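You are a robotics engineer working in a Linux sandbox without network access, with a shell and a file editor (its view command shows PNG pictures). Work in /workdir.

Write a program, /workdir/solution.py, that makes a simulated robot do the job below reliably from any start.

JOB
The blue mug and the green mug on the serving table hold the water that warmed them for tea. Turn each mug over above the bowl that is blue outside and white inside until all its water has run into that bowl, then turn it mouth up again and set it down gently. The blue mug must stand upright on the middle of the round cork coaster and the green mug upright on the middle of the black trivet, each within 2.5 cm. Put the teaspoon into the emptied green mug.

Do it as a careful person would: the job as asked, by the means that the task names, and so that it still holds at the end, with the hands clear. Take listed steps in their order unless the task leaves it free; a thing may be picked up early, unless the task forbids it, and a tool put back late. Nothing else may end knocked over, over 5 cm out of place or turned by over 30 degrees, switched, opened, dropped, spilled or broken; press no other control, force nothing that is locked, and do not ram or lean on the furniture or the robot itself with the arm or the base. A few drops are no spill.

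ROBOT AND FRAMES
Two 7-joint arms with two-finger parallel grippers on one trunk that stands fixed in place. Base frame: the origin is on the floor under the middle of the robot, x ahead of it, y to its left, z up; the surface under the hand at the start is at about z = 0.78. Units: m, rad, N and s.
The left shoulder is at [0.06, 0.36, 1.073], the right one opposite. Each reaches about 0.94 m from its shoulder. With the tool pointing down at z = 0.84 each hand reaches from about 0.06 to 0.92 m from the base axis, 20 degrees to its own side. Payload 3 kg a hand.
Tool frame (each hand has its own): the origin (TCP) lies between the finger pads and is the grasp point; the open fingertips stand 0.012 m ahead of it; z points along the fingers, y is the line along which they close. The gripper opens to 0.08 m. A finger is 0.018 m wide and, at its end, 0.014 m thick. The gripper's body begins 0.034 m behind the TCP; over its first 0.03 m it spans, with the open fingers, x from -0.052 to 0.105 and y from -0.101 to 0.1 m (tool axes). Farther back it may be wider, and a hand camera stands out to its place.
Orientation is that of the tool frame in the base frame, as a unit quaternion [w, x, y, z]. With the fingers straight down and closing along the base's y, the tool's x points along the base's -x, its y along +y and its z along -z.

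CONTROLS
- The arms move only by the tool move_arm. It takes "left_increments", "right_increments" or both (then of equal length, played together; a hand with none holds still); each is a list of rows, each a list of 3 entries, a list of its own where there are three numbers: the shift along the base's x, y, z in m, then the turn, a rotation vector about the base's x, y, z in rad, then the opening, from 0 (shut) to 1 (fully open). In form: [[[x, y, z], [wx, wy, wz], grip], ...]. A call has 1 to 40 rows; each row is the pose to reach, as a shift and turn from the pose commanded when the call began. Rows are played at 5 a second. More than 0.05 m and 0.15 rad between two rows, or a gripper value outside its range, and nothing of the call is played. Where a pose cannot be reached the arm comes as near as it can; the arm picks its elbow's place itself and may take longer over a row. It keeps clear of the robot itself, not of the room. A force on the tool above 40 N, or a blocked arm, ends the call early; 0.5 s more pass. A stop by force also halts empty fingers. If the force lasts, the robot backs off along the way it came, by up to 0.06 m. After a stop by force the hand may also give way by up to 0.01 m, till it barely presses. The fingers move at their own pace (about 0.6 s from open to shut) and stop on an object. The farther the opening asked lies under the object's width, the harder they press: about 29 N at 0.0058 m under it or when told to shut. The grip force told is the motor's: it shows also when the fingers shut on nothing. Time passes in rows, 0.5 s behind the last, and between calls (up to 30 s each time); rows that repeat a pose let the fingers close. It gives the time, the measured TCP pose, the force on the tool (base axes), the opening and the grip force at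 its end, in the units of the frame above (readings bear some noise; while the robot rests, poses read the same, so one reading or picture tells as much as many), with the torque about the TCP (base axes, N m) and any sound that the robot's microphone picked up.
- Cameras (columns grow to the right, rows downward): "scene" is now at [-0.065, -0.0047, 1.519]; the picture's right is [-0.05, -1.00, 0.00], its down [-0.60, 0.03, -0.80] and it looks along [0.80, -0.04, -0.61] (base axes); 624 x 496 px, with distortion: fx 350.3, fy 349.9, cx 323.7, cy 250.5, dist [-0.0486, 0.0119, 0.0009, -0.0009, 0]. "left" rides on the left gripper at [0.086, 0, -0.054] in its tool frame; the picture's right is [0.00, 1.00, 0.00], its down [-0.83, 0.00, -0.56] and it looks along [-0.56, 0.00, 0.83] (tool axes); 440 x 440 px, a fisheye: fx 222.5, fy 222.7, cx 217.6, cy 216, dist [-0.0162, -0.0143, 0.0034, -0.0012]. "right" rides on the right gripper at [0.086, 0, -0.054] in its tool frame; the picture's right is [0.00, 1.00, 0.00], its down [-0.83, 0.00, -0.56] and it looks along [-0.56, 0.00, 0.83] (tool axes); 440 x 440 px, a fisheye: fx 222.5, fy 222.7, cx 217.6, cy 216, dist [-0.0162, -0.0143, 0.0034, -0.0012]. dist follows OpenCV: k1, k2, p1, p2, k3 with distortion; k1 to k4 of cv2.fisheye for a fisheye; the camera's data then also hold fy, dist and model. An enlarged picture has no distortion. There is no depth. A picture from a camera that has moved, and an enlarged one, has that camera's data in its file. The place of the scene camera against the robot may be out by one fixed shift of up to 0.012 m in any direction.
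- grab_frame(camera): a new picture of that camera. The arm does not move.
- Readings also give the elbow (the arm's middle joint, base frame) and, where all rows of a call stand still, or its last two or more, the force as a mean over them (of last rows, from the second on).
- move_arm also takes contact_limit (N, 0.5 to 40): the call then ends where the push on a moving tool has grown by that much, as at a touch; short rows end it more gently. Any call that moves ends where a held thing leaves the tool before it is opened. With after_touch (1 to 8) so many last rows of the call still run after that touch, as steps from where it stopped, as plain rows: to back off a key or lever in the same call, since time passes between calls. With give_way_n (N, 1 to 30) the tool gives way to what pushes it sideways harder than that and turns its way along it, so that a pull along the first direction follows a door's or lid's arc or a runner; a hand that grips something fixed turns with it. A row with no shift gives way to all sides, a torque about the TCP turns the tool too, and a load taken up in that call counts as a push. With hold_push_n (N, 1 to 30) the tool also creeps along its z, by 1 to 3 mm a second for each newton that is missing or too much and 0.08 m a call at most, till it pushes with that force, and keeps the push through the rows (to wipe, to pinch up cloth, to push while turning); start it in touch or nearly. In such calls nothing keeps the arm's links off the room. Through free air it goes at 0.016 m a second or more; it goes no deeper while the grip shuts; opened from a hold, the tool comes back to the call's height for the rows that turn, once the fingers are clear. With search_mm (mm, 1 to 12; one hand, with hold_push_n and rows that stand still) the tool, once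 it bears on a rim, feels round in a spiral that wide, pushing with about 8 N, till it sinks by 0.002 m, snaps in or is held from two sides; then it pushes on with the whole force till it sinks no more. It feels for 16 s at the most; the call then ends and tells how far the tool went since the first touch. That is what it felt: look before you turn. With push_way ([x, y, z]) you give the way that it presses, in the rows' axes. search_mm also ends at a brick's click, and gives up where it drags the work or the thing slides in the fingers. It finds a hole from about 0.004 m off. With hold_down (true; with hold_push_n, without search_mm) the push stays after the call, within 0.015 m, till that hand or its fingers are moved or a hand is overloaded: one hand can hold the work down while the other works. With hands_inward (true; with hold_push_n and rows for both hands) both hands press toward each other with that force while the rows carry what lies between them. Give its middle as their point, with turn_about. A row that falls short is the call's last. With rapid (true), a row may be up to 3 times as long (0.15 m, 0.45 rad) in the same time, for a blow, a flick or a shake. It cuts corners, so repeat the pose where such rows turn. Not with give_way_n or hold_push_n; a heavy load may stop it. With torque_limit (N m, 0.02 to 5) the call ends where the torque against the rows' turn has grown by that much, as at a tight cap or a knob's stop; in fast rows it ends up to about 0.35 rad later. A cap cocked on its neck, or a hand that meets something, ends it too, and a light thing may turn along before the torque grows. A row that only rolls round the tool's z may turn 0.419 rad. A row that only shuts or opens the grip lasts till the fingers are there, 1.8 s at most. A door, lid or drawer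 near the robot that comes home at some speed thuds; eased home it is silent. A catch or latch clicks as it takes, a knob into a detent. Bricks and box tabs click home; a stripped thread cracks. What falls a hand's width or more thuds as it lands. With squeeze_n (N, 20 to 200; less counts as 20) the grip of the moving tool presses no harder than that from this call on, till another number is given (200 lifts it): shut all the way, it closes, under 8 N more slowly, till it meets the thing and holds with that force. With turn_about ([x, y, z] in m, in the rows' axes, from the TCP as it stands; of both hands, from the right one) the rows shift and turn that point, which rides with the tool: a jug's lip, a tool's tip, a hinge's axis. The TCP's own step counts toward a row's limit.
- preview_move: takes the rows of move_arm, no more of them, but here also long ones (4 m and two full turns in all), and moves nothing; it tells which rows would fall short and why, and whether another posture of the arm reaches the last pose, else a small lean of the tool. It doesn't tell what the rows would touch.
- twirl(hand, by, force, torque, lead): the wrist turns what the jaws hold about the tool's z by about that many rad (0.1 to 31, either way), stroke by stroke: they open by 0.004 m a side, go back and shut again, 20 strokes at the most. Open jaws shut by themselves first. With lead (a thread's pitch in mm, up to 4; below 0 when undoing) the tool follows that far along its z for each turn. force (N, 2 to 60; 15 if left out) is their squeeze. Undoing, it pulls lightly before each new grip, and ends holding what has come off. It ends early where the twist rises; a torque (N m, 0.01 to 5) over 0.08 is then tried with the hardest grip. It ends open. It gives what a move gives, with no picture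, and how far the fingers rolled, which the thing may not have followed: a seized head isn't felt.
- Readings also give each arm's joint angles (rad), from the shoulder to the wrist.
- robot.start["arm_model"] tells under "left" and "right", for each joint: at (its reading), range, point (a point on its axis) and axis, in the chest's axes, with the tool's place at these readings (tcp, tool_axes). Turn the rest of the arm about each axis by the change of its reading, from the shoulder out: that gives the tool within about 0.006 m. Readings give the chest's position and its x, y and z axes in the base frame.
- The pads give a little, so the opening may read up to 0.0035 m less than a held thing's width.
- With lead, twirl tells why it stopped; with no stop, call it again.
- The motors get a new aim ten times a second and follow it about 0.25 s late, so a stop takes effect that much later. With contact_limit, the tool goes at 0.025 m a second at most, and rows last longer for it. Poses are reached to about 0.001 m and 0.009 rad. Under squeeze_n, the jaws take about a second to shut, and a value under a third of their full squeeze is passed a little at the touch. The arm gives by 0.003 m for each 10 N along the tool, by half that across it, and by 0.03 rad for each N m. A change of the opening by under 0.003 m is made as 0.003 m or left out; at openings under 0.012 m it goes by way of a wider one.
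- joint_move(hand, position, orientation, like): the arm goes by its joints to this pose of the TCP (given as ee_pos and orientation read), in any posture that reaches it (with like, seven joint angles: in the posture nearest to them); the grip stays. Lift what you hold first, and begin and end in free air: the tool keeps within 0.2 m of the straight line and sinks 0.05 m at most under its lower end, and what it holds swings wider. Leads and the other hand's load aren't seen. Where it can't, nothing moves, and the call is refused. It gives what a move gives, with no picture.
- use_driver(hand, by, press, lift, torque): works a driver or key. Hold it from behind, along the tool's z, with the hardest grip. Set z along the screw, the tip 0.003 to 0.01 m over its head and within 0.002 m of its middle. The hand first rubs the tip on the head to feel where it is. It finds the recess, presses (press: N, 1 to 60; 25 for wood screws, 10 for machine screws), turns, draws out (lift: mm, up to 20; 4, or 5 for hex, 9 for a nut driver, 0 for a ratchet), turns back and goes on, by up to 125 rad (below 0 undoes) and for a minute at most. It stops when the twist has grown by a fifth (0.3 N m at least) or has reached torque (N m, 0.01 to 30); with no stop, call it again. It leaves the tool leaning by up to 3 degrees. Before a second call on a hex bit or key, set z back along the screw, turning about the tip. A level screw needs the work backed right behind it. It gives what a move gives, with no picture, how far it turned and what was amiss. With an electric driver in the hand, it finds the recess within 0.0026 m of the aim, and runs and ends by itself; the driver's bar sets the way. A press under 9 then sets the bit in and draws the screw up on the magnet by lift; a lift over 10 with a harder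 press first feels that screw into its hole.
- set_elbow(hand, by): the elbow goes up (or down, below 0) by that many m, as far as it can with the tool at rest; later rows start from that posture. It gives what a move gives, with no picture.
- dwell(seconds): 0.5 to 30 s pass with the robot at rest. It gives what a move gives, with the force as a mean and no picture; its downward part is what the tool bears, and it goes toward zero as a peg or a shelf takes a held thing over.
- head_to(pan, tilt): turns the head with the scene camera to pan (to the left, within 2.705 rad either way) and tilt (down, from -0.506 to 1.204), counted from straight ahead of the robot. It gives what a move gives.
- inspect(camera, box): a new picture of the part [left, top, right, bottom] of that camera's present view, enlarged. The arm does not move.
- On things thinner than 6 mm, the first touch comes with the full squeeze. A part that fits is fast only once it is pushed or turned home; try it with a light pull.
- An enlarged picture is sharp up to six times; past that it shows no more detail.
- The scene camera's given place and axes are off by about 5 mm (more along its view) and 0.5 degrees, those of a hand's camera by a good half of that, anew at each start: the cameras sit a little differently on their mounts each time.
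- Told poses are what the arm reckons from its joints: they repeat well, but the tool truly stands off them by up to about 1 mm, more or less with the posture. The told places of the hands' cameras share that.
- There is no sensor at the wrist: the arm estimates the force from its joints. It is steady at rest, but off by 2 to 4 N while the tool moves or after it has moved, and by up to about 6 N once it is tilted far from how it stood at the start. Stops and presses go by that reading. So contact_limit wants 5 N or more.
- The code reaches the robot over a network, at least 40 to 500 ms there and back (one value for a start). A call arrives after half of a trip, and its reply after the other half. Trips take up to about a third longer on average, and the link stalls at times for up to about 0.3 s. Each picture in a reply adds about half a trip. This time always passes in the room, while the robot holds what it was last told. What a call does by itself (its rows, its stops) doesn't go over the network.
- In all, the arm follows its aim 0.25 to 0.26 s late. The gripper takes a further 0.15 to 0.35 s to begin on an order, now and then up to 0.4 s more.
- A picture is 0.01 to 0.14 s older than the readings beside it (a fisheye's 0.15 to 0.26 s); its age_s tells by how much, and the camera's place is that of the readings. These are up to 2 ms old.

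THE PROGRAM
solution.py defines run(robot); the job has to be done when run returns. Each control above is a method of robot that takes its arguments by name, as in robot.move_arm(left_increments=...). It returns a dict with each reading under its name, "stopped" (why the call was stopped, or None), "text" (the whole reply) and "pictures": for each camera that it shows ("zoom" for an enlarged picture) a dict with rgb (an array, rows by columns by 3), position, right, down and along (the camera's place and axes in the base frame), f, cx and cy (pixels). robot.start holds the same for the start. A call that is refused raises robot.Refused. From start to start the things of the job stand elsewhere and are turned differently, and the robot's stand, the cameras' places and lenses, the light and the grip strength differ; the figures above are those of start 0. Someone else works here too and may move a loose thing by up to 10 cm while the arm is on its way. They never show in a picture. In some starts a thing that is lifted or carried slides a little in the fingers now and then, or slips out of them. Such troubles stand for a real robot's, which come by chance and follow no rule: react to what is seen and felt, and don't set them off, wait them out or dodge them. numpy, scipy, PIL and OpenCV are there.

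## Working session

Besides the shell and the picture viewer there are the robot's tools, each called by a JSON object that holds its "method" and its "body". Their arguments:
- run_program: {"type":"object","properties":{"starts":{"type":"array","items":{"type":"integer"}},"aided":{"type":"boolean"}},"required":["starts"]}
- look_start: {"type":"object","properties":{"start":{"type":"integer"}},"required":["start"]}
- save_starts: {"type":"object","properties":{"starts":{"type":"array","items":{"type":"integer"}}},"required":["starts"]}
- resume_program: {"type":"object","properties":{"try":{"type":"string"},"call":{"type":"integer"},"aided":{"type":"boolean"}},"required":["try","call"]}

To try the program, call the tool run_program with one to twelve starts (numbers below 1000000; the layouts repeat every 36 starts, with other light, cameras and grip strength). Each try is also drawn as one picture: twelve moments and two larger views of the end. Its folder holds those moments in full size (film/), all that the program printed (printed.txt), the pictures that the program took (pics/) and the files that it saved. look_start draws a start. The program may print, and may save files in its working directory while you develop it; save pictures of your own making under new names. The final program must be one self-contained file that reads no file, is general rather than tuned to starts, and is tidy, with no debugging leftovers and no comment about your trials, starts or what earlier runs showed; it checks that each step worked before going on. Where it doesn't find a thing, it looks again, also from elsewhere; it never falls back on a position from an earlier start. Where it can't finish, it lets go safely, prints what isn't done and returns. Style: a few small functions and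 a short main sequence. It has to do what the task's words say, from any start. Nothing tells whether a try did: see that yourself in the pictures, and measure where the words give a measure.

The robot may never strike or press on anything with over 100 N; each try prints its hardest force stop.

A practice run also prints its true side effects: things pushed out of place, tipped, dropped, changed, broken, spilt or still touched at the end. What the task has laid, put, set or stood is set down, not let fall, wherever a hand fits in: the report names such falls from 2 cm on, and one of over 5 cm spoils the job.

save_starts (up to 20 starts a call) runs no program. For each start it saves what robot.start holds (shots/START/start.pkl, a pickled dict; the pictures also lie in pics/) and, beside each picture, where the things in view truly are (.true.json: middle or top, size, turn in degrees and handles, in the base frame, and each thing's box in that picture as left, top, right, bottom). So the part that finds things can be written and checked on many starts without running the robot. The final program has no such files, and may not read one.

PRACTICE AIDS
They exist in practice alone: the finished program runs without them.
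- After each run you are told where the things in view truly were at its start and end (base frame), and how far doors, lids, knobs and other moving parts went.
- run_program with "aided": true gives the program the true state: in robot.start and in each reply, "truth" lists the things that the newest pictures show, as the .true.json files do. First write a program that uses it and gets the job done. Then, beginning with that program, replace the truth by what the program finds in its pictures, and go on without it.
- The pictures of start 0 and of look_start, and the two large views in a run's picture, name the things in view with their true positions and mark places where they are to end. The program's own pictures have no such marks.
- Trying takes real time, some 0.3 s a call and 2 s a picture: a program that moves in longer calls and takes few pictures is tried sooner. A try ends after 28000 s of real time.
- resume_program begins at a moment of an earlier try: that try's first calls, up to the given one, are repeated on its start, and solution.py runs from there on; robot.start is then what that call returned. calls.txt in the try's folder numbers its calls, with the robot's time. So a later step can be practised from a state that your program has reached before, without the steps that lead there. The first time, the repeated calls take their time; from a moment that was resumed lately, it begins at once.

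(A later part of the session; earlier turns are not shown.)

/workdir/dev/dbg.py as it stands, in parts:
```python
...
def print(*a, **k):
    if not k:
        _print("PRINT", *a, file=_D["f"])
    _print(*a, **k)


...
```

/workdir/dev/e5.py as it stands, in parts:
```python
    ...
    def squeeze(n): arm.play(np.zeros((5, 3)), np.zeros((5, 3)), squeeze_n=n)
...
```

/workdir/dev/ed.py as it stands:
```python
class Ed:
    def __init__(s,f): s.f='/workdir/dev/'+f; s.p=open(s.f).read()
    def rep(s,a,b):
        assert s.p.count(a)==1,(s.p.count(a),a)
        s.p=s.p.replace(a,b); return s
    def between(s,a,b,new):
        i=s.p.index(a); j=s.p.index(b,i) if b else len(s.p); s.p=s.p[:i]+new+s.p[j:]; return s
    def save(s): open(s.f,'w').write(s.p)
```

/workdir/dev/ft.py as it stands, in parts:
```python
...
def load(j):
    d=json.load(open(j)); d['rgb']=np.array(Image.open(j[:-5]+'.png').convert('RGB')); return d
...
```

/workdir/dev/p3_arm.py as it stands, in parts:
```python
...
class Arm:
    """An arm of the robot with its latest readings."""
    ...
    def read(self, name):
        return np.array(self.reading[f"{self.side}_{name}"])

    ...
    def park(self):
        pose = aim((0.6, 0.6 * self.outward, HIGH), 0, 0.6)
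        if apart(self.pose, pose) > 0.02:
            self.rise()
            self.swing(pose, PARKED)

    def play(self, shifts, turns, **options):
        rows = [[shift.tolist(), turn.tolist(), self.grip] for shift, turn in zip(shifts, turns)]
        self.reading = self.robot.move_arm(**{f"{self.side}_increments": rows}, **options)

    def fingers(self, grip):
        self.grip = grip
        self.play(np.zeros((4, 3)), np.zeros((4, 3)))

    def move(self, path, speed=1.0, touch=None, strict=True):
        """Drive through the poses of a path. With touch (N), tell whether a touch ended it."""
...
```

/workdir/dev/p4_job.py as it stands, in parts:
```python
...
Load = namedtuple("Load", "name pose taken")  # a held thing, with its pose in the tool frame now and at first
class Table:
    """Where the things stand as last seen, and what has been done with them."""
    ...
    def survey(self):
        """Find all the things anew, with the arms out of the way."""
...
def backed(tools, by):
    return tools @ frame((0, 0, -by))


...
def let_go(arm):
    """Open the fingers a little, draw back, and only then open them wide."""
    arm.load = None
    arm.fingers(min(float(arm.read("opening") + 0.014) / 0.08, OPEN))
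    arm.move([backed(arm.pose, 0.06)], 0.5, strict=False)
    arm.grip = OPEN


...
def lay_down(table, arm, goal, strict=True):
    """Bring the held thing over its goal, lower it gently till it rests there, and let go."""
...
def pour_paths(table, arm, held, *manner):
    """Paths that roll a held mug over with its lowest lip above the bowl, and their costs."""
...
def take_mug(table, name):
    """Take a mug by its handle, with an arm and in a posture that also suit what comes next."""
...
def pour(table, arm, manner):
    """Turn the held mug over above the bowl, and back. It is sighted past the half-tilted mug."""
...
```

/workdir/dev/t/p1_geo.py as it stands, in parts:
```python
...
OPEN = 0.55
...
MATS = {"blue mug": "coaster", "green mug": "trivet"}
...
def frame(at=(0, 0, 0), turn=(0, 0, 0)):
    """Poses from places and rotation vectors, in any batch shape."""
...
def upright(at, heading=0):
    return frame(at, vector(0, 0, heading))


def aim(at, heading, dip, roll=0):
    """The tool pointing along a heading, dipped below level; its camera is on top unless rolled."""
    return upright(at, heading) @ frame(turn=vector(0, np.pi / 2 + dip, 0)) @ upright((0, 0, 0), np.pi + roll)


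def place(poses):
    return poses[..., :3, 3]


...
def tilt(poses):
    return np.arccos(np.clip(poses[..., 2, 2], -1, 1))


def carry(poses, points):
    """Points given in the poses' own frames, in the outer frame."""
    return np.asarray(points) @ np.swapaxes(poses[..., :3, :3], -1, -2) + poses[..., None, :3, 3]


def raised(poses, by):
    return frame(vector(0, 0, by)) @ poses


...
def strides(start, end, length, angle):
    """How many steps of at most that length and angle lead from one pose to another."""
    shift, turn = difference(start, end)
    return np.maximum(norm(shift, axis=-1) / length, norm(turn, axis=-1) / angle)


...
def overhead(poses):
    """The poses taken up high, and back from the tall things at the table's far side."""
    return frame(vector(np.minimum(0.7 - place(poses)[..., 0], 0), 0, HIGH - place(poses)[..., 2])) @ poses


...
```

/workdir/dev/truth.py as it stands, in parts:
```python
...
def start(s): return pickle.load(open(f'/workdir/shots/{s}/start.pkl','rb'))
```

```bash
cd /workdir; grep -n "held\|PRINT\|SURVEY" runs/027_start21/dbg.txt | cut -c1-170 | head -30; for s in 2 5 8 9 11 17; do echo == $s; grep -o "op 0.01[34][0-9]* [23][0-9.]*" runs/027_start$s/dbg.txt | awk '{print int($3)}' | uniq | tr '\n' ' ' | cut -c1-80; echo; grep "held .* mug" runs/027_start$s/dbg.txt | cut -c1-150; done
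```

```text
16:SURVEY unseen [] ['blue mug 196', 'green mug 222']
28: #16 held blue mug tcp [-66.575   0.074  41.418] dip 36.8 tilt 0 h 0 err [ 1.3 -0.2 -0.3] yaw 180.0 tilt 0 z [0.888, 0.984]
35: #22 held blue mug tcp [-66.686  -0.024  41.077] dip 36.6 tilt 19 h 22 err [0.6 0.6 0.3] yaw -159.0 tilt 19 z [0.886, 1.002]
41: #25 held blue mug tcp [-67.711  -0.144  43.122] dip 37.6 tilt 18 h 1 err [ 1.8  1.  -1.3] yaw -179.0 tilt 18 z [0.884, 1.002]
47: #30 held blue mug tcp [-66.984   0.707  40.329] dip 39.6 tilt 2 h 15 err [1.  0.3 0.7] yaw -166.0 tilt 2 z [0.886, 0.987]
50: #32 held blue mug tcp [-66.481   0.638  40.403] dip 37.1 tilt 3 h 28 err [ 0.5  0.8 -0.6] yaw -152.0 tilt 2 z [0.89, 0.99]
54: #34 held blue mug tcp [-67.084   0.006  41.685] dip 35.2 tilt 2 h 28 err [ 0.8  1.2 -1.1] yaw -152.0 tilt 2 z [0.811, 0.91]
72:SURVEY unseen ['coaster'] ['blue mug 23', 'green mug 223']
84: #54 held green mug tcp [-62.215  -0.461  83.927] dip -7.2 tilt 41 h 1 err [-4.4  0.4 -9.9] yaw -179.0 tilt 40 z [0.797, 0.945]
85:PRINT Trying to empty the green mug and stand it on the trivet: the green mug has slid in the fingers.
87: #56 held green mug tcp [-62.36   -0.016  83.198] dip -9.7 tilt 21 h -0 err [-1.8  0.3 -5.5] yaw 180.0 tilt 21 z [0.805, 0.936]
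105:SURVEY unseen ['coaster'] ['blue mug 23', 'green mug 225']
117: #76 held green mug tcp [-67.446  -0.693  40.936] dip 34.8 tilt 0 h 1 err [ 1.2  1.3 -0.9] yaw -179.0 tilt 0 z [0.889, 0.985]
123: #81 held green mug tcp [-67.449  -0.082  41.011] dip 34.7 tilt 18 h 3 err [ 1.2  1.  -1. ] yaw -177.0 tilt 18 z [0.885, 1.003]
129: #84 held green mug tcp [-69.537  -1.527  40.605] dip 19.7 tilt 24 h -7 err [ 1.   1.5 -5.4] yaw 174.0 tilt 24 z [0.86, 1.001]
136: #88 held green mug tcp [-69.128  -1.322  39.979] dip 19.2 tilt 21 h 4 err [ 1.6  1.4 -1. ] yaw -176.0 tilt 22 z [0.884, 1.004]
142: #93 held green mug tcp [-63.588  -3.     37.062] dip 22.2 tilt 3 h -6 err [-5.  -1.6  3.6] yaw 179.0 tilt 5 z [0.882, 0.988]
145: #95 held green mug tcp [-63.797  -3.     36.014] dip 21.1 tilt 1 h -19 err [-4.6 -0.1  2.8] yaw 165.0 tilt 2 z [0.89, 0.988]
149: #97 held green mug tcp [-70.844  -1.273  40.779] dip 18.4 tilt 3 h -20 err [ 2.   0.4 -1.3] yaw 160.0 tilt 4 z [0.818, 0.921]
167:SURVEY unseen ['coaster'] ['blue mug 23', 'green mug 3']
180: #121 held teaspoon tcp [12.    -0.    15.184] dip 107.9 tilt 0 h 53 err [ 1.7  3.5 -0.3] yaw 53.0 tilt 4 z [0.808, 0.825]
198:SURVEY unseen ['coaster'] ['blue mug 23', 'green mug 3']
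212: #145 held teaspoon tcp [-32.859   0.     14.946] dip 105.3 tilt 0 h 80 err [ 1.7  9.4 -0.7] yaw 79.0 tilt 2 z [0.998, 1.013]
234:SURVEY unseen ['coaster'] ['blue mug 23', 'green mug 3']
235:PRINT Trying to put the teaspoon into the green mug: neither arm can take the teaspoon where it has to go.
248:SURVEY unseen ['coaster'] ['blue mug 23', 'green mug 3']
249:PRINT Trying to put the teaspoon into the green mug: neither arm can take the teaspoon where it has to go.
261:SURVEY unseen ['coaster'] ['blue mug 23', 'green mug 3']
262:PRINT Trying to put the teaspoon into the green mug: neither arm can take the teaspoon where it has to go.
275:SURVEY unseen ['coaster'] ['blue mug 23', 'green mug 3']
== 2
39 

 #16 held blue mug tcp [-63.6    -2.38   76.998] dip 14.1 tilt 20 h -0 err [-2.2  1.1 -1.7] yaw -179.0 tilt 18 z [0.819, 0.946]
 #18 held blue mug tcp [-63.59   -1.805  77.049] dip 13.7 tilt 6 h -0 err [-3.1  1.   2.2] yaw -179.0 tilt 3 z [0.807, 0.91]
 #38 held blue mug tcp [-66.691   0.093  39.808] dip 36.6 tilt 0 h 0 err [ 1.1  1.3 -0.4] yaw 180.0 tilt 0 z [0.89, 0.985]
 #43 held blue mug tcp [-66.607  -0.558  40.88 ] dip 34.4 tilt 19 h -2 err [ 2.2  1.  -1.4] yaw 178.0 tilt 19 z [0.881, 1.002]
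 #48 held blue mug tcp [-65.909  -0.471  40.013] dip 33.9 tilt 1 h 13 err [ 1.2  1.3 -0.8] yaw -167.0 tilt 0 z [0.885, 0.981]
 #50 held blue mug tcp [-66.51   -1.027  41.072] dip 30.2 tilt 4 h -2 err [ 1.9  1.7 -1.6] yaw 178.0 tilt 4 z [0.888, 0.991]
 #52 held blue mug tcp [-65.495  -0.352  40.608] dip 25.3 tilt 5 h -2 err [ 0.8  1.2 -2. ] yaw 178.0 tilt 5 z [0.808, 0.913]
 #72 held green mug tcp [-66.731  -0.886  41.115] dip 43.6 tilt 0 h -1 err [ 0.8  0.2 -0.8] yaw 179.0 tilt 0 z [0.89, 0.985]
 #77 held green mug tcp [-67.351  -0.517  41.454] dip 43.9 tilt 17 h -11 err [ 1.3 -1.3  0.3] yaw 170.0 tilt 17 z [0.883, 1.001]
 #82 held green mug tcp [-67.313  -0.587  41.364] dip 43.9 tilt 0 h -27 err [ 1.3 -0.8 -0.3] yaw 153.0 tilt 0 z [0.886, 0.981]
 #86 held green mug tcp [-69.036  -0.41   44.117] dip 46.2 tilt 3 h -15 err [ 3.1 -0.2 -0.8] yaw 165.0 tilt 0 z [0.896, 0.992]
 #88 held green mug tcp [-66.961  -0.55   40.582] dip 43.2 tilt 3 h -14 err [ 0.7  0.2 -1.5] yaw 166.0 tilt 2 z [0.827, 0.927]
== 5
29 28 29 28 29 28 29 28 29 28 29 28 29 28 29 28 29 

 #16 held blue mug tcp [-67.184  -0.101  40.607] dip 42.3 tilt 0 h 0 err [ 1.1  0.9 -0.5] yaw 180.0 tilt 0 z [0.889, 0.985]
 #19 held blue mug tcp [-68.666  -0.09   40.328] dip 22.1 tilt 26 h 9 err [-0.1  1.1 -6. ] yaw -171.0 tilt 26 z [0.852, 0.998]
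 #22 held blue mug tcp [-68.887   0.494  39.975] dip 21.6 tilt 21 h 8 err [ 1.1  1.1 -0.9] yaw -174.0 tilt 21 z [0.884, 1.004]
 #27 held blue mug tcp [-67.998   3.     39.683] dip 23.0 tilt 1 h 16 err [0.1 1.4 1.2] yaw -167.0 tilt 3 z [0.883, 0.984]
 #33 held blue mug tcp [-69.171   3.     40.281] dip 23.3 tilt 1 h 17 err [ 1.3  1.1 -0.1] yaw -166.0 tilt 2 z [0.893, 0.991]
 #35 held blue mug tcp [-70.501  -0.385  39.406] dip 16.0 tilt 8 h 19 err [ 1.   1.3 -2.5] yaw -161.0 tilt 8 z [0.803, 0.913]
 #55 held green mug tcp [-67.301   0.073  39.788] dip 35.9 tilt 0 h -0 err [2.8 0.5 0.5] yaw 179.0 tilt 1 z [0.889, 0.985]
 #58 held green mug tcp [-66.521  -0.169  39.655] dip 35.2 tilt 18 h 4 err [ 2.5  1.1 -0.2] yaw -176.0 tilt 18 z [0.884, 1.002]
 #61 held green mug tcp [-66.349  -0.566  39.313] dip 35.2 tilt 18 h 3 err [2.4 1.1 0.8] yaw -177.0 tilt 18 z [0.886, 1.001]
 #66 held green mug tcp [-65.642  -1.986  38.268] dip 34.0 tilt 1 h -13 err [1.  1.  0.1] yaw 168.0 tilt 1 z [0.883, 0.98]
 #68 held green mug tcp [-66.395  -1.981  40.118] dip 34.7 tilt 1 h -19 err [2.5 0.2 0.5] yaw 162.0 tilt 0 z [0.893, 0.989]
 #70 held green mug tcp [-67.738  -2.013  40.809] dip 35.4 tilt 1 h -18 err [3.4 0.4 0.7] yaw 163.0 tilt 1 z [0.827, 0.924]
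== 8
34 33 34 33 34 33 34 33 34 33 34 

 #16 held blue mug tcp [-60.46    0.091  69.025] dip 26.0 tilt 10 h -1 err [ 0.8  0.1 -1.5] yaw 179.0 tilt 9 z [0.844, 0.956]
 #18 held blue mug tcp [-59.87    0.877  69.227] dip 25.9 tilt 0 h -1 err [1.5 0.5 1.1] yaw 179.0 tilt 1 z [0.807, 0.904]
 #38 held blue mug tcp [-65.098   0.38   39.571] dip 36.1 tilt 0 h -2 err [ 1.9 -0.4  1.2] yaw 178.0 tilt 0 z [0.887, 0.983]
 #43 held blue mug tcp [-67.508   0.625  40.776] dip 23.7 tilt 22 h 24 err [ 1.3  0.1 -3.5] yaw -157.0 tilt 22 z [0.862, 1.0]
 #46 held blue mug tcp [-67.656   0.539  40.372] dip 23.4 tilt 21 h -2 err [ 2.7 -0.6 -0.2] yaw 178.0 tilt 21 z [0.884, 1.004]
 #51 held blue mug tcp [-67.759   0.67   40.511] dip 21.1 tilt 2 h 7 err [2.5 0.1 0.1] yaw -174.0 tilt 3 z [0.879, 0.981]
 #53 held blue mug tcp [-68.703   0.399  41.01 ] dip 21.8 tilt 0 h 15 err [3.3 0.5 0.3] yaw -165.0 tilt 1 z [0.893, 0.99]
 #55 held blue mug tcp [-67.438   0.433  40.031] dip 21.3 tilt 0 h 15 err [2.6 0.1 1.6] yaw -165.0 tilt 1 z [0.815, 0.912]
== 9

 #16 held blue mug tcp [-68.557   0.439  41.549] dip 42.2 tilt 0 h -0 err [ 2.  -1.6  0. ] yaw -180.0 tilt 0 z [0.889, 0.984]
 #21 held blue mug tcp [-67.816   0.471  41.983] dip 41.9 tilt 17 h 15 err [ 1.  -1.2 -1.2] yaw -164.0 tilt 17 z [0.886, 1.0]
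 #26 held blue mug tcp [-67.282   0.395  41.041] dip 40.8 tilt 1 h 31 err [-0.1 -2.1 -0.7] yaw -149.0 tilt 1 z [0.885, 0.981]
 #28 held blue mug tcp [-67.411   1.036  41.367] dip 40.5 tilt 1 h 32 err [ 1.  -1.2 -0.9] yaw -148.0 tilt 1 z [0.894, 0.991]
 #30 held blue mug tcp [-67.408   0.53   41.057] dip 40.0 tilt 0 h 31 err [ 0.6 -1.5 -1.2] yaw -149.0 tilt 0 z [0.817, 0.912]
 #50 held green mug tcp [-66.615  -0.301  40.365] dip 37.6 tilt 0 h -1 err [ 2.1 -0.1 -0.2] yaw 180.0 tilt 0 z [0.889, 0.985]
 #56 held green mug tcp [-66.33    0.782  41.378] dip 35.3 tilt 19 h 44 err [ 1.   1.2 -0.6] yaw -136.0 tilt 19 z [0.881, 0.999]
 #61 held green mug tcp [-66.967   0.632  41.199] dip 32.5 tilt 3 h 56 err [ 1.7  1.5 -1.3] yaw -125.0 tilt 3 z [0.879, 0.981]
 #65 held green mug tcp [-65.642   0.9    41.282] dip 32.6 tilt 0 h -20 err [ 2.7 -1.2 -0.4] yaw 159.0 tilt 0 z [0.895, 0.991]
 #67 held green mug tcp [-66.775   1.141  41.319] dip 32.3 tilt 0 h -21 err [ 2.5 -1.4 -0.5] yaw 158.0 tilt 0 z [0.828, 0.924]
== 11
26 25 26 25 26 25 26 25 26 25 26 25 26 25 26 25 

 #16 held blue mug tcp [-69.129   1.045  49.009] dip 55.3 tilt 14 h -0 err [-0.4 -0.4 -3.1] yaw 180.0 tilt 11 z [0.87, 0.984]
 #20 held blue mug tcp [-70.685   1.128  52.363] dip 50.6 tilt 15 h 24 err [ 1.2 -0.2 -0.7] yaw -156.0 tilt 15 z [0.876, 0.99]
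 #23 held blue mug tcp [-70.45    1.195  51.927] dip 50.0 tilt 16 h 25 err [ 0.8 -0.6 -0.4] yaw -155.0 tilt 16 z [0.881, 1.0]
 #28 held blue mug tcp [-69.849   1.599  51.114] dip 49.2 tilt 1 h 44 err [ 0.7 -0.2 -0.5] yaw -136.0 tilt 1 z [0.883, 0.98]
 #32 held blue mug tcp [-69.445   1.159  49.385] dip 47.2 tilt 2 h 5 err [-0.1 -0.2  0.7] yaw -176.0 tilt 1 z [0.893, 0.99]
 #34 held blue mug tcp [-71.108   1.141  52.511] dip 49.0 tilt 2 h 4 err [ 0.9 -0.8  0.3] yaw -176.0 tilt 3 z [0.812, 0.912]
 #54 held green mug tcp [-68.412  -0.219  42.459] dip 43.6 tilt 0 h -0 err [ 2.  -0.1 -1.3] yaw 180.0 tilt 0 z [0.889, 0.985]
 #61 held green mug tcp [-67.471   0.398  40.821] dip 41.4 tilt 18 h 52 err [ 1.5  0.9 -1.3] yaw -129.0 tilt 18 z [0.883, 1.004]
 #66 held green mug tcp [-67.823   0.347  39.105] dip 41.0 tilt 1 h 62 err [ 1.5  0.6 -0.5] yaw -118.0 tilt 0 z [0.885, 0.981]
 #72 held green mug tcp [-68.611   0.621  41.346] dip 41.5 tilt 1 h -16 err [ 1.9 -1.2 -0. ] yaw 164.0 tilt 1 z [0.893, 0.99]
 #74 held green mug tcp [-68.494   0.99   41.682] dip 41.7 tilt 0 h -17 err [ 1.8 -0.9 -1. ] yaw 163.0 tilt 0 z [0.829, 0.924]
== 17
23 24 23 24 23 24 23 24 23 24 23 24 

 #16 held blue mug tcp [-68.13    1.792  39.516] dip 31.3 tilt 5 h -0 err [ 1.1 -2.6 -1.9] yaw 180.0 tilt 5 z [0.881, 0.986]
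 #21 held blue mug tcp [-69.695   1.644  41.754] dip 31.8 tilt 19 h 7 err [ 2.6 -0.9 -3. ] yaw -173.0 tilt 19 z [0.884, 1.003]
 #26 held blue mug tcp [-69.224   1.162  41.156] dip 31.5 tilt 0 h 21 err [ 2.  -0.8 -1.6] yaw -159.0 tilt 1 z [0.887, 0.983]
 #28 held blue mug tcp [-67.757   2.155  39.796] dip 30.8 tilt 1 h 1 err [ 0.6 -1.7 -1.4] yaw -179.0 tilt 0 z [0.896, 0.992]
 #30 held blue mug tcp [-68.276   1.527  39.807] dip 30.8 tilt 0 h 1 err [ 1.5 -1.2 -0.2] yaw -179.0 tilt 1 z [0.816, 0.913]
 #50 held green mug tcp [-69.29    0.747  42.551] dip 35.5 tilt 0 h -0 err [ 1.9 -1.  -2.1] yaw 179.0 tilt 1 z [0.889, 0.985]
 #55 held green mug tcp [-69.209   0.477  41.974] dip 34.8 tilt 18 h -8 err [ 1.9 -1.1 -2. ] yaw 172.0 tilt 18 z [0.886, 1.002]
 #60 held green mug tcp [-68.238   0.479  39.521] dip 34.3 tilt 1 h -24 err [ 0.9 -1.3 -1.3] yaw 157.0 tilt 0 z [0.887, 0.982]
 #62 held green mug tcp [-68.88   -0.167  41.52 ] dip 33.7 tilt 0 h -30 err [ 0.6 -1.9 -0.7] yaw 150.0 tilt 0 z [0.894, 0.99]
 #64 held green mug tcp [-69.395  -0.182  42.501] dip 35.0 tilt 1 h -31 err [ 1.4 -2.  -0.8] yaw 149.0 tilt 1 z [0.828, 0.925]
```

```bash
cd /workdir/dev; cat exb.sh; cat ex3.py; sed -n 24,31p ../runs/027_start14/calls.txt
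```

```text
#!/bin/sh
cd /workdir/dev; f=$1; shift
(cat p1_geo.py p2_vision.py p3_arm.py p4_job.py; echo; for a in "$@"; do echo "$a"; done; cat $f) > ../solution.py
python3 -m py_compile ../solution.py; rm -rf ../__pycache__


# ---- experiment: which grasp tolerates sliding best?
def _mug(arm):
    r = arm.robot.grab_frame(camera=arm.side)
    ts = [t for t in r["truth"] if t["name"] == "mug"]
    return min(ts, key=lambda t: norm(np.array(t["centre"]) - place(arm.pose))) if ts else None
def look_past_load(arm):
    pass
OUT = open("ex.txt", "w")
def pick_up(table, arm, name, grasp, widths, lift):
    home, dip = None, np.degrees(np.arcsin(-grasp[2, 2]))
    for i in range(COUNT):
        r, z = GRASPS[(i + int(abs(place(arm.pose)[0]) * 1e4) * 0) % len(GRASPS)]
        grasp[:3, 3] = -r / 1e3, 0, z / 1e3
        if i == 0 or odd:
            t = _mug(arm)
            if not t or t["tilt"] > 5:
                print(name, "tipped", i); break
            y = np.radians(t["yaw"]); way = np.array([np.cos(y), np.sin(y), 0])
            mug = upright((*(np.array(t["centre"]) - .0195 * way)[:2], TABLE), y + np.pi)
            home = mug if home is None else home
            if strides(mug, home, .1, .7) > 1:
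                print(name, "too far", i); break
        tool, odd, lost = mug @ grasp, i % 4 == 3, ""
        try:
            arm.move([backed(tool, 0.02), tool] if i == 0 or norm(place(arm.pose) - place(tool)) > .03 else [tool], 0.6)
            arm.fingers(0); arm.load = Load(name, inv(grasp))
            force = arm.read("gripper_force")
            arm.move([raised(tool, lift)], 0.4)
        except Trouble as e:
            lost = f"LOST z{place(arm.pose)[2] - place(tool)[2]:.3f}"
        t = _mug(arm)
        if not t: break
        h = (np.array(t["handles"][0]) - place(arm.pose)) * 1e3
        print(name[0], i, r, z, f"{dip:.0f} {force:.0f} {h[0]:.0f} {h[2] - (55 - z):.0f} {t['tilt']} {arm.read('opening')}", lost, file=OUT, flush=True)
        odd |= bool(lost) or t["tilt"] > 2 or abs(h[2] - (55 - z)) > 3
        try:
            if not lost:
                back = place(home)[:2] - place(mug)[:2]
                mug = frame((*back, 0)) @ mug
                level = frame((*back, TABLE + .0005 - t["foot_top_z"][0])) @ arm.pose
                if t["tilt"] > 5:
                    level = level @ frame(turn=(0, np.radians(t["tilt"]), 0)) ; level = raised(level, .012)
                    arm.move([level], 0.8); t = _mug(arm)
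                    arm.move([raised(level, TABLE + .0005 - t["foot_top_z"][0])], 0.4)
                else:
                    arm.move([level], 0.8)
        except Trouble as e:
            print(e)
        arm.load = None
        arm.fingers(OPEN)
        if odd: let_go(arm)
    let_go(arm)
def run(robot):
    table = Table(robot)
    table.survey()
    for name in MATS:
        try:
            take_mug(table, name)
        except Trouble as e:
            print(e)
        for arm in table.arms: arm.park()
24 75.5 s move_arm
25 75.9 s grab_frame
26 82.0 s move_arm
27 87.3 s move_arm
28 90.2 s dwell
29 95.9 s move_arm
30 97.9 s move_arm
31 100.2 s move_arm
```

```bash
cd /workdir/dev; ls ../shots | tr '\n' ' '; cat > ex4.py <<'E'


import pickle
np.set_printoptions(precision=3, suppress=True, linewidth=220)
def run(robot):
    S = pickle.load(open("/workdir/shots/14/start.pkl", "rb")) if False else None
    arm = Arm.__new__(Arm)
    arm.robot, arm.side, arm.outward, arm.reading, arm.grip, arm.load = robot, "left", 1, robot.start, 0, None
    class M: shoulder = np.array(SH)
    arm.model = M
    class T: poses = {"bowl": upright((0.879, 0.125, 0.78))}
    path = pour_paths(T, arm, np.array(HELD), 0.523, -0.127, 2.463, 2.833, 0.502, 2.7, 0.)[0]
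    print("off", strides(path[-1], arm.pose, 1, 1))
    def show():
        r = robot.grab_frame(camera="left")
        for t in r["truth"]:
            if t["name"] == "mug" and norm(np.array(t["centre"]) - place(arm.pose)) < .15:
                print("centre", carry(inv(arm.pose), [t["centre"]])[0] * 1e3, "handle", carry(inv(arm.pose), t["handles"])[0] * 1e3, t["tilt"], arm.read("opening"), f"nominal tilt {np.degrees(tilt(arm.pose @ np.array(HELD))):.0f}")
    show()
    for i in range(13, -1, -2):
        arm.move([path[i], path[max(i - 1, 0)]], strict=False)
        show()
E
python3 - <<'E'
import pickle,numpy as np
L=pickle.load(open('/workdir/runs/027_start14/log.pkl','rb'))
e=[e for e in L if e[0]==25][0]; S=pickle.load(open('/workdir/shots/14/start.pkl','rb'))
sh=np.array(S['chest position'])+np.array(S['arm_model']['left']['point'][0])
import subprocess; subprocess.run(['sh','exb.sh','ex4.py',f'HELD={e[5].round(5).tolist()}',f'SH={sh.tolist()}'])
E
```

```text
0 1 10 11 12 13 14 15 16 17 18 19 2 20 21 22 23 24 25 26 27 28 29 3 30 31 32 33 34 35 4 5 6 7 8 9 
```

{"method": "resume_program", "body": {"try": "027_start14", "call": 28, "aided": true}}

```text
start 14: the program ran to its end; ended at 109 s after 15 calls; force stops 0; side effects: mug tipped; mug is still touched; picture: runs/028_start14/film.png
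truly, at the start (base frame, m): mug middle [0.784, 0.3, 0.827], turned 180.0 degrees; slop bowl middle [0.88, 0.125, 0.814], turned 97.0 degrees; coaster top [0.71, 0.455, 0.786], turned -84.0 degrees; mug middle [0.646, -0.197, 0.827], turned 180.0 degrees; trivet top [0.616, -0.372, 0.798], turned 91.0 degrees; teaspoon middle [0.711, -0.076, 0.787], turned 62.0 degrees; trivet middle [0.616, -0.372, 0.789], turned 91.0 degrees; coaster middle [0.71, 0.455, 0.783], turned -84.0 degrees
truly, at the end (base frame, m): mug middle [0.834, 0.119, 0.908], turned 112.0 degrees; slop bowl middle [0.881, 0.127, 0.814], turned 103.0 degrees; coaster top [0.71, 0.455, 0.786], turned -84.0 degrees; mug middle [0.646, -0.197, 0.827], turned 180.0 degrees; trivet top [0.616, -0.372, 0.798], turned 91.0 degrees; teaspoon middle [0.711, -0.076, 0.787], turned 62.0 degrees; sugar bowl lid middle [1.02, 0.085, 0.856], turned -90.0 degrees; sugar bowl middle [1.02, 0.085, 0.812], turned -90.0 degrees; left serving table drawer middle [0.764, 0.196, 0.662], slid to 0.0 (shut 0.0, open 0.34); kettle switch middle [1.024, 0.302, 0.818], turned to 0.0 degrees (shut 0.0, open 14.0); tea bag middle [0.833, -0.122, 0.784]; coaster middle [0.71, 0.455, 0.783], turned -84.0 degrees; tumbler middle [0.91, -0.155, 0.826], turned -90.0 degrees; trivet middle [0.616, -0.372, 0.789], turned 91.0 degrees; tumbler middle [1.03, -0.11, 0.826], turned -90.0 degrees; kettle middle [1.12, 0.326, 0.894], turned -90.0 degrees
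truly, parts that move: left serving table drawer slides from 0 (shut) to 340 (open) mm: 0 at the start, 0 to 0 on the way, 0 at the end; kettle switch turns from 0 (shut) to 14 (open) degrees: 0 at the start, 0 to 0 on the way, 0 at the end; kettle lid turns from 0 (shut) to 82 (open) degrees: -0 at the start, -0 to -0 on the way, -0 at the end
off 0.005263274667301801
centre [30.021  0.195 41.182] handle [ 13.016   0.271 -10.207] 150 0.0139 nominal tilt 149
centre [29.236  0.702 41.23 ] handle [13.432 -0.172 -9.951] 129 0.0139 nominal tilt 128
centre [32.104  3.412 39.765] handle [ 12.934   0.957 -10.638] 105 0.0139 nominal tilt 105
centre [31.369  9.124 41.205] handle [13.025  0.386 -9.512] 88 0.0143 nominal tilt 83
centre [-4.163 44.836 20.004] handle [18.925  3.482 -5.409] 91 0.009 nominal tilt 62
centre [-4.858 45.631 20.768] handle [19.295  4.3   -4.576] 74 0.009 nominal tilt 42
centre [-5.564 43.739 24.18 ] handle [25.264  3.518  4.949] 54 0.0086 nominal tilt 20
centre [-6.364 43.117 26.546] handle [25.005  4.594  4.251] 37 0.0086 nominal tilt 0
```

```bash
cd /workdir/dev
cat > ex5.py <<'E'


# ---- experiment: holding margins at a limited squeeze
OUT = open("ex.txt", "w")
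np.set_printoptions(precision=0, suppress=True, linewidth=220)
def _mug(arm, near=None):
    r = arm.robot.grab_frame(camera=arm.side)
    ts = [t for t in r["truth"] if t["name"] == "mug"]
    return min(ts, key=lambda t: norm(np.array(t["centre"]) - place(arm.pose))) if ts else None
def _stand(t):
    y = np.radians(t["yaw"]); way = np.array([np.cos(y), np.sin(y), 0])
    return upright((*(np.array(t["centre"]) - .018 * way)[:2], t["foot_top_z"][0]), y + np.pi)
def _dev(arm, grasp):
    t = _mug(arm)
    return carry(inv(arm.pose @ inv(grasp)), [t["centre"]])[0] * 1e3 - (-18, 0, 47.5), t
def _down(arm, tool, home):
    arm.move([raised(tool, .04)], 0.8)
    t = _mug(arm)
    level = arm.pose
    for _ in range(2):
        if t["tilt"] > 3:
            c = np.array(t["centre"]); 
            lean = np.radians(t["tilt"]) * (1 if c[2] < place(arm.pose)[2] + .0475 - GZ[0] else -1)
            arm.move([arm.pose @ frame(turn=(0, lean, 0))], 0.8, strict=False); t = _mug(arm)
    back = (place(home) - place(_stand(t))) * (1, 1, 0)
    arm.move([frame(back + (0, 0, place(home)[2] + .001 - t["foot_top_z"][0])) @ arm.pose], 0.5, strict=False)
    arm.load = None
    arm.fingers(OPEN)
GZ = [0]
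def trials(arm, home, side):
    for r, z, dip in GRASPS:
        t = _mug(arm)
        if t["tilt"] > 5:
            print("tipped"); return
        mug = _stand(t); GZ[0] = z / 1e3
        grasp = aim((-r / 1e3, 0, z / 1e3), 0, np.radians(dip))
        tool, line = mug @ grasp, ""
        try:
            arm.move([backed(tool, 0.015), tool], 0.6)
            arm.grip = 0
            arm.play(np.zeros((8, 3)), np.zeros((8, 3)), squeeze_n=SQUEEZE); arm.load = Load("m", 0, 0)
            line = f"F {arm.read('gripper_force'):.0f} op {arm.read('opening')}"
            arm.move([raised(tool, .09 if side else .04)], 0.5)
            d, t = _dev(arm, grasp); line += f" up {d} t{t['tilt']}"
            if side:
                def rolled(a): return raised(mug, .09) @ frame((0, 0, .0475), (np.radians(a) * arm.outward, 0, 0)) @ frame((0, 0, -.0475)) @ grasp
                for a in (45, 55, 65, 75, 90, 110):
                    arm.move([rolled(a)], 0.6)
                    d, t = _dev(arm, grasp); line += f" {a}:{d[1]:.0f}"
                    if abs(d[1]) > 6: break
                arm.move([rolled(a / 2), rolled(0)], 1)
                d, t = _dev(arm, grasp); line += f" back {d} op {arm.read('opening')}"
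            _down(arm, tool, home)
        except Trouble as e:
            line += f" {e}"; let_go(arm)
        print("side" if side else "full", r, z, dip, line, file=OUT, flush=True)
    arm.play(np.zeros((1, 3)), np.zeros((1, 3)), squeeze_n=200)
def run(robot):
    table = Table(robot)
    table.survey()
    name = "blue mug"
    arm, manner = take_mug(table, name)
    home = table.poses[name]
    if FULL:
        lay_down(table, arm, home)
        trials(arm, home, False)
        tool = _stand(_mug(arm)) @ inv(_FIRST[0].pose)
        arm.move([backed(tool, .02), tool], .5); arm.fingers(0); arm.load = _FIRST[0]
        arm.move([raised(tool, .11)], .4)
    pour(table, arm, manner)
    lay_down(table, arm, home)
    trials(arm, home, True)
_FIRST = []
_pu = pick_up
def pick_up(table, arm, *a):
    _pu(table, arm, *a); _FIRST.append(arm.load)
E
sh exb.sh ex5.py "SQUEEZE=20" "FULL=True" "GRASPS=[(70,55,35),(67,40,35),(64,40,35),(70,40,35),(69,47,35),(66,47,35),(72,47,35),(67,55,35),(73,55,35),(68,66,35),(65,66,35),(64,34,30),(61,34,30),(67,40,25),(67,40,44),(69,47,50),(70,55,55),(70,55,25),(63,73,45),(67,40,35),(70,55,35)]"
```

```text
(no output)
```

{"method": "run_program", "body": {"starts": [9,6,0], "aided": true}}

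```text
start 9: the program crashed; ended at 166 s after 101 calls; force stops 0; side effects: mug tipped; spilled 58 ml or g; mug is still touched; something was spilt; picture: runs/029_start9/film.png
truly, at the start (base frame, m): mug middle [0.94, 0.347, 0.827], turned 180.0 degrees; slop bowl middle [0.855, 0.144, 0.814], turned 174.0 degrees; coaster top [0.674, 0.412, 0.786], turned 94.0 degrees; mug middle [0.744, -0.164, 0.827], turned 180.0 degrees; trivet top [0.693, -0.443, 0.798], turned -36.0 degrees; teaspoon middle [0.645, -0.06, 0.787], turned 85.0 degrees; coaster middle [0.674, 0.412, 0.783], turned 94.0 degrees
truly, at the end (base frame, m): mug middle [0.889, 0.361, 0.873], turned -13.0 degrees; slop bowl middle [0.855, 0.144, 0.814], turned 174.0 degrees; coaster top [0.695, 0.419, 0.786], turned 98.0 degrees; mug middle [0.744, -0.164, 0.827], turned 180.0 degrees; trivet top [0.693, -0.443, 0.798], turned -36.0 degrees; teaspoon middle [0.645, -0.06, 0.787], turned 85.0 degrees; coaster middle [0.695, 0.419, 0.783], turned 98.0 degrees; kettle switch middle [1.074, 0.252, 0.818], turned to 0.0 degrees (shut 0.0, open 14.0); kettle lid middle [1.171, 0.304, 0.995], turned to -0.0 degrees (shut 0.0, open 82.0); kettle middle [1.17, 0.276, 0.894], turned -90.0 degrees; kettle base middle [1.17, 0.308, 0.791], turned -90.0 degrees; trivet middle [0.693, -0.443, 0.789], turned -36.0 degrees; left serving table drawer middle [0.814, 0.146, 0.662], slid to 0.0 (shut 0.0, open 0.34); sugar bowl lid middle [1.07, 0.035, 0.856], turned -90.0 degrees; sugar bowl middle [1.07, 0.035, 0.812], turned -90.0 degrees; sponge middle [0.925, -0.65, 0.796]
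truly, parts that move: kettle switch turns from 0 (shut) to 14 (open) degrees: 0 at the start, 0 to 0 on the way, 0 at the end; kettle lid turns from 0 (shut) to 82 (open) degrees: -0 at the start, -0 to -0 on the way, -0 at the end; left serving table drawer slides from 0 (shut) to 340 (open) mm: 0 at the start, 0 to 0 on the way, 0 at the end
tipped
Traceback (most recent call last):
  File "solution.py", line 1151, in run
    pour(table, arm, manner)
    ~~~~^^^^^^^^^^^^^^^^^^^^
  File "solution.py", line 894, in pour
    check_hold(arm)
    ~~~~~~~~~~^^^^^
  File "solution.py", line 827, in check_hold
    view = look_past_load(arm)
  File "solution.py", line 734, in look_past_load
    arm.load = Load(name, find_held_mug(view, ROUND[name], arm.pose, taken), taken)
                          ~~~~~~~~~~~~~^^^^^^^^^^^^^^^^^^^^^^^^^^^^^^^^^^^^
  File "solution.py", line 337, in find_held_mug
    raise Trouble("the mug does not show in the hand")
<run_path>.Trouble: the mug does not show in the hand

start 6: the program crashed; ended at 147 s after 94 calls; force stops 0; side effects: mug tipped; spilled 49 ml or g; mug is still touched; something was spilt; picture: runs/029_start6/film.png
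truly, at the start (base frame, m): mug middle [0.948, 0.47, 0.827], turned 180.0 degrees; slop bowl middle [0.86, 0.092, 0.814], turned 134.0 degrees; coaster top [0.721, 0.4, 0.786], turned -78.0 degrees; mug middle [0.772, -0.118, 0.827], turned 180.0 degrees; trivet top [0.683, -0.353, 0.798], turned 2.0 degrees; teaspoon middle [0.655, 0.015, 0.787], turned -126.0 degrees; trivet middle [0.683, -0.353, 0.789], turned 2.0 degrees
truly, at the end (base frame, m): mug middle [0.885, 0.485, 0.871], turned -8.0 degrees; slop bowl middle [0.86, 0.092, 0.814], turned 134.0 degrees; coaster top [0.721, 0.4, 0.786], turned -78.0 degrees; mug middle [0.772, -0.118, 0.827], turned 180.0 degrees; trivet top [0.683, -0.353, 0.798], turned 2.0 degrees; teaspoon middle [0.655, 0.015, 0.787], turned -126.0 degrees; coaster middle [0.721, 0.4, 0.783], turned -78.0 degrees; kettle switch middle [1.074, 0.252, 0.818], turned to 0.0 degrees (shut 0.0, open 14.0); kettle lid middle [1.171, 0.304, 0.995], turned to -0.0 degrees (shut 0.0, open 82.0); kettle middle [1.17, 0.276, 0.894], turned -90.0 degrees; kettle base middle [1.17, 0.308, 0.791], turned -90.0 degrees; trivet middle [0.683, -0.353, 0.789], turned 2.0 degrees; sponge middle [0.925, -0.65, 0.796]; left serving table drawer middle [0.814, 0.146, 0.662], slid to 0.0 (shut 0.0, open 0.34)
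truly, parts that move: kettle switch turns from 0 (shut) to 14 (open) degrees: 0 at the start, 0 to 0 on the way, 0 at the end; kettle lid turns from 0 (shut) to 82 (open) degrees: -0 at the start, -0 to -0 on the way, -0 at the end; left serving table drawer slides from 0 (shut) to 340 (open) mm: 0 at the start, 0 to 0 on the way, 0 at the end
tipped
Traceback (most recent call last):
  File "solution.py", line 1151, in run
    pour(table, arm, manner)
    ~~~~^^^^^^^^^^^^^^^^^^^^
  File "solution.py", line 894, in pour
    check_hold(arm)
    ~~~~~~~~~~^^^^^
  File "solution.py", line 827, in check_hold
    view = look_past_load(arm)
  File "solution.py", line 734, in look_past_load
    arm.load = Load(name, find_held_mug(view, ROUND[name], arm.pose, taken), taken)
                          ~~~~~~~~~~~~~^^^^^^^^^^^^^^^^^^^^^^^^^^^^^^^^^^^^
  File "solution.py", line 337, in find_held_mug
    raise Trouble("the mug does not show in the hand")
<run_path>.Trouble: the mug does not show in the hand

start 0: the program crashed; ended at 83 s after 40 calls; force stops 0; side effects: mug tipped; spilled 49 ml or g; mug is still touched; something was spilt; picture: runs/029_start0/film.png
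truly, at the start (base frame, m): mug middle [0.823, 0.312, 0.827], turned 180.0 degrees; slop bowl middle [0.804, -0.01, 0.814], turned 93.0 degrees; coaster top [0.62, 0.394, 0.786], turned 99.0 degrees; mug middle [0.705, -0.154, 0.827], turned 180.0 degrees; trivet top [0.641, -0.318, 0.798], turned 79.0 degrees; teaspoon middle [0.599, 0.06, 0.787], turned -52.0 degrees; trivet middle [0.641, -0.318, 0.789], turned 79.0 degrees; coaster middle [0.62, 0.394, 0.783], turned 99.0 degrees; tea bag middle [0.833, -0.172, 0.784]; tea bag middle [0.834, -0.234, 0.784]; tumbler middle [0.91, -0.205, 0.826], turned -90.0 degrees
truly, at the end (base frame, m): mug middle [0.769, 0.311, 0.875], turned -1.0 degrees; slop bowl middle [0.804, -0.01, 0.814], turned 93.0 degrees; coaster top [0.62, 0.394, 0.786], turned 99.0 degrees; mug middle [0.705, -0.154, 0.827], turned 180.0 degrees; trivet top [0.641, -0.318, 0.798], turned 79.0 degrees; teaspoon middle [0.599, 0.06, 0.787], turned -52.0 degrees; coaster middle [0.62, 0.394, 0.783], turned 99.0 degrees; kettle switch middle [1.024, 0.252, 0.818], turned to 0.0 degrees (shut 0.0, open 14.0); left serving table drawer middle [0.764, 0.146, 0.662], slid to 0.0 (shut 0.0, open 0.34); kettle lid middle [1.121, 0.304, 0.995], turned to -0.0 degrees (shut 0.0, open 82.0); kettle middle [1.12, 0.276, 0.894], turned -90.0 degrees; sugar bowl lid middle [1.02, 0.035, 0.856], turned -90.0 degrees; kettle base middle [1.12, 0.308, 0.791], turned -90.0 degrees; sponge middle [0.875, -0.65, 0.796]; trivet middle [0.641, -0.318, 0.789], turned 79.0 degrees; sugar bowl middle [1.02, 0.035, 0.812], turned -90.0 degrees
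truly, parts that move: kettle switch turns from 0 (shut) to 14 (open) degrees: 0 at the start, 0 to 0 on the way, 0 at the end; kettle lid turns from 0 (shut) to 82 (open) degrees: -0 at the start, -0 to -0 on the way, -0 at the end; left serving table drawer slides from 0 (shut) to 340 (open) mm: 0 at the start, 0 to 0 on the way, 0 at the end
tipped
Traceback (most recent call last):
  File "solution.py", line 1151, in run
    pour(table, arm, manner)
    ~~~~^^^^^^^^^^^^^^^^^^^^
  File "solution.py", line 894, in pour
    check_hold(arm)
    ~~~~~~~~~~^^^^^
  File "solution.py", line 827, in check_hold
    view = look_past_load(arm)
  File "solution.py", line 734, in look_past_load
    arm.load = Load(name, find_held_mug(view, ROUND[name], arm.pose, taken), taken)
                          ~~~~~~~~~~~~~^^^^^^^^^^^^^^^^^^^^^^^^^^^^^^^^^^^^
  File "solution.py", line 337, in find_held_mug
    raise Trouble("the mug does not show in the hand")
<run_path>.Trouble: the mug does not show in the hand
```

```bash
cd /workdir; for s in 9 6 0; do echo == $s; cut -c1-150 runs/029_start$s/ex.txt; done
```

```text
== 9
full 70 55 35 F 19 op 0.0139 up [-11.  -1. -39.] t2
full 67 40 35 F 17 op 0.0139 up [  4.   0. -21.] t29
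full 64 40 35 F 17 op 0.0139 up [  5.   1. -21.] t28
full 70 40 35 F 19 op 0.0139 up [  0.   1. -16.] t18
full 69 47 35 F 20 op 0.0139 up [  1.   1. -10.] t17
full 66 47 35 F 18 op 0.0139 up [ -4.   1. -23.] t28
== 6
full 70 55 35 F 19 op 0.0139 up [-0. -0. -3.] t3
full 67 40 35 F 18 op 0.0139 up [  4.   1. -20.] t28
full 64 40 35 F 18 op 0.0139 up [  5.   0. -21.] t28
full 70 40 35 F 19 op 0.0139 up [  0.   0. -13.] t15
full 69 47 35 F 18 op 0.0139 the left arm falls short
full 66 47 35 F 18 op 0.0139 up [ -2.   1. -16.] t19
== 0
full 70 55 35 F 17 op 0.0139 up [ -8.   0. -22.] t27
```

```bash
cd /workdir/dev; python3 - <<'E'
from ed import Ed
Ed('ex5.py').between("def _down(","def run(robot)",'''def squeeze(arm, n, rows=3):
    arm.play(np.zeros((rows, 3)), np.zeros((rows, 3)), squeeze_n=n)
def _now(arm, grasp):
    ts = [t for t in arm.reading["truth"] if t["name"] == "mug"]
    t = min(ts, key=lambda t: norm(np.array(t["centre"]) - place(arm.pose)))
    return carry(inv(arm.pose @ inv(grasp)), [t["centre"]])[0] * 1e3 - (-18, 0, 47.5), t
def trials(arm, home, side):
    for r, z, dip in GRASPS:
        t = _mug(arm)
        if t["tilt"] > 5:
            print("tipped"); return
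        mug = _stand(t)
        grasp = aim((-r / 1e3, 0, z / 1e3), 0, np.radians(dip))
        tool, line = mug @ grasp, ""
        def rolled(a): return raised(mug, .09) @ frame((0, 0, .0475), (np.radians(a) * arm.outward, 0, 0)) @ frame((0, 0, -.0475)) @ grasp
        try:
            arm.move([tool], 0.6, strict=False)
            arm.fingers(0); arm.load = Load("m", 0, 0)
            line = f"F {arm.read('gripper_force'):.0f} op {arm.read('opening')}"
            arm.move([rolled(0), rolled(45), rolled(90)] if side else [raised(tool, .012)], 0.9, strict=False)
            d0, t = _now(arm, grasp); line += f" at {d0}"
            for n in FORCES[side]:
                squeeze(arm, n, 5)
                d, t = _now(arm, grasp); line += f" {arm.read('gripper_force'):.0f}:{d[1] - d0[1] if side else d[2] - d0[2]:.0f}"
                if norm(d - d0) > 3.5: break
            squeeze(arm, 200)
            if side: arm.move([rolled(45), rolled(0)], 1, strict=False)
            d, t = _now(arm, grasp)
            if t["tilt"] > 15:
                print("flipped", r, z, dip, line, file=OUT, flush=True); return
            arm.move([raised(tool, .008), raised(tool, 0.0005)], .5, strict=False)
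            arm.load = None; arm.fingers(.35)
        except Trouble as e:
            line += f" {e}"; let_go(arm)
        print("side" if side else "full", r, z, dip, line, file=OUT, flush=True)
''').between("def run(robot)","_FIRST = []",'''def run(robot):
    table = Table(robot)
    table.survey()
    for name in MATS:
      try:
        arm, manner = take_mug(table, name)
        home = table.poses[name]
        if FULL and name == "blue mug":
            lay_down(table, arm, home)
            trials(arm, home, False)
            tool = _stand(_mug(arm)) @ inv(_FIRST[-1].pose)
            arm.move([tool], .5); arm.fingers(0); arm.load = _FIRST[-1]
            arm.move([raised(tool, .11)], .4)
        pour(table, arm, manner)
        lay_down(table, arm, home)
        trials(arm, home, True)
        let_go(arm); arm.park()
      except Exception as e:
        print(repr(e)); return
      if not BOTH: return
''').save()
E
sh exb.sh ex5.py "FORCES=[(32,29,27,25,23.5,22,20),(29,26,24,22,20)]" "FULL=True" "BOTH=False" "GRASPS=[(70,55,35),(67,40,35),(64,40,35),(70,40,35),(69,47,35),(66,47,35),(72,47,35),(67,55,35),(73,55,35),(68,66,35),(65,66,35),(64,34,30),(61,34,30),(67,40,25),(67,40,44),(69,47,50),(70,55,55),(70,55,25),(63,73,45),(67,40,35),(70,55,35)]"
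```

```text
(no output)
```

{"method": "run_program", "body": {"starts": [0,7], "aided": true}}

```text
start 0: the program ran to its end; ended at 861 s after 465 calls; force stops 0; side effects: mug tipped; mug was dropped, not set down; picture: runs/030_start0/film.png
truly, at the start (base frame, m): mug middle [0.823, 0.312, 0.827], turned 180.0 degrees; slop bowl middle [0.804, -0.01, 0.814], turned 93.0 degrees; coaster top [0.62, 0.394, 0.786], turned 99.0 degrees; mug middle [0.705, -0.154, 0.827], turned 180.0 degrees; trivet top [0.641, -0.318, 0.798], turned 79.0 degrees; teaspoon middle [0.599, 0.06, 0.787], turned -52.0 degrees; trivet middle [0.641, -0.318, 0.789], turned 79.0 degrees; coaster middle [0.62, 0.394, 0.783], turned 99.0 degrees; tea bag middle [0.833, -0.172, 0.784]; tea bag middle [0.834, -0.234, 0.784]; tumbler middle [0.91, -0.205, 0.826], turned -90.0 degrees
truly, at the end (base frame, m): mug middle [0.895, 0.268, 0.811], turned 17.0 degrees; slop bowl middle [0.804, -0.01, 0.814], turned 93.0 degrees; coaster top [0.62, 0.394, 0.786], turned 99.0 degrees; mug middle [0.705, -0.154, 0.827], turned 180.0 degrees; trivet top [0.641, -0.318, 0.798], turned 79.0 degrees; teaspoon middle [0.599, 0.06, 0.787], turned -52.0 degrees; coaster middle [0.62, 0.394, 0.783], turned 99.0 degrees; sponge middle [0.875, -0.65, 0.796]; trivet middle [0.641, -0.318, 0.789], turned 79.0 degrees
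truly, parts that move: kettle switch turns from 0 (shut) to 14 (open) degrees: 0 at the start, 0 to 0 on the way, 0 at the end; kettle lid turns from 0 (shut) to 82 (open) degrees: -0 at the start, -0 to -0 on the way, -0 at the end; left serving table drawer slides from 0 (shut) to 340 (open) mm: 0 at the start, 0 to 0 on the way, 0 at the end

start 7: the program ran to its end; ended at 47 s after 18 calls; force stops 0; side effects: mug is still touched; picture: runs/030_start7/film.png
truly, at the start (base frame, m): mug middle [0.814, 0.342, 0.827], turned 180.0 degrees; slop bowl middle [0.87, -0.065, 0.814], turned -4.0 degrees; coaster top [0.614, 0.24, 0.786], turned 23.0 degrees; mug middle [0.706, -0.112, 0.827], turned 180.0 degrees; trivet top [0.653, -0.329, 0.798], turned 71.0 degrees; teaspoon middle [0.645, 0.032, 0.787], turned 87.0 degrees; trivet middle [0.653, -0.329, 0.789], turned 71.0 degrees; coaster middle [0.614, 0.24, 0.783], turned 23.0 degrees
truly, at the end (base frame, m): mug middle [0.816, 0.342, 0.842], turned 179.0 degrees; slop bowl middle [0.87, -0.065, 0.814], turned -4.0 degrees; coaster top [0.614, 0.24, 0.786], turned 23.0 degrees; mug middle [0.706, -0.112, 0.827], turned 180.0 degrees; trivet top [0.653, -0.329, 0.798], turned 71.0 degrees; teaspoon middle [0.645, 0.032, 0.787], turned 87.0 degrees; coaster middle [0.614, 0.24, 0.783], turned 23.0 degrees; left serving table drawer middle [0.764, 0.146, 0.662], slid to 0.0 (shut 0.0, open 0.34); kettle switch middle [1.024, 0.252, 0.818], turned to 0.0 degrees (shut 0.0, open 14.0); kettle base middle [1.12, 0.308, 0.791], turned -90.0 degrees; kettle middle [1.12, 0.276, 0.894], turned -90.0 degrees; kettle lid middle [1.121, 0.304, 0.995], turned to -0.0 degrees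 (shut 0.0, open 82.0); trivet middle [0.653, -0.329, 0.789], turned 71.0 degrees; sponge middle [0.875, -0.65, 0.796]; sugar bowl lid middle [1.02, 0.035, 0.856], turned -90.0 degrees; sugar bowl middle [1.02, 0.035, 0.812], turned -90.0 degrees
truly, parts that move: kettle switch turns from 0 (shut) to 14 (open) degrees: 0 at the start, 0 to 0 on the way, 0 at the end; kettle lid turns from 0 (shut) to 82 (open) degrees: -0 at the start, -0 to -0 on the way, -0 at the end; left serving table drawer slides from 0 (shut) to 340 (open) mm: 0 at the start, 0 to 0 on the way, 0 at the end
Trouble('the left arm falls short')
```

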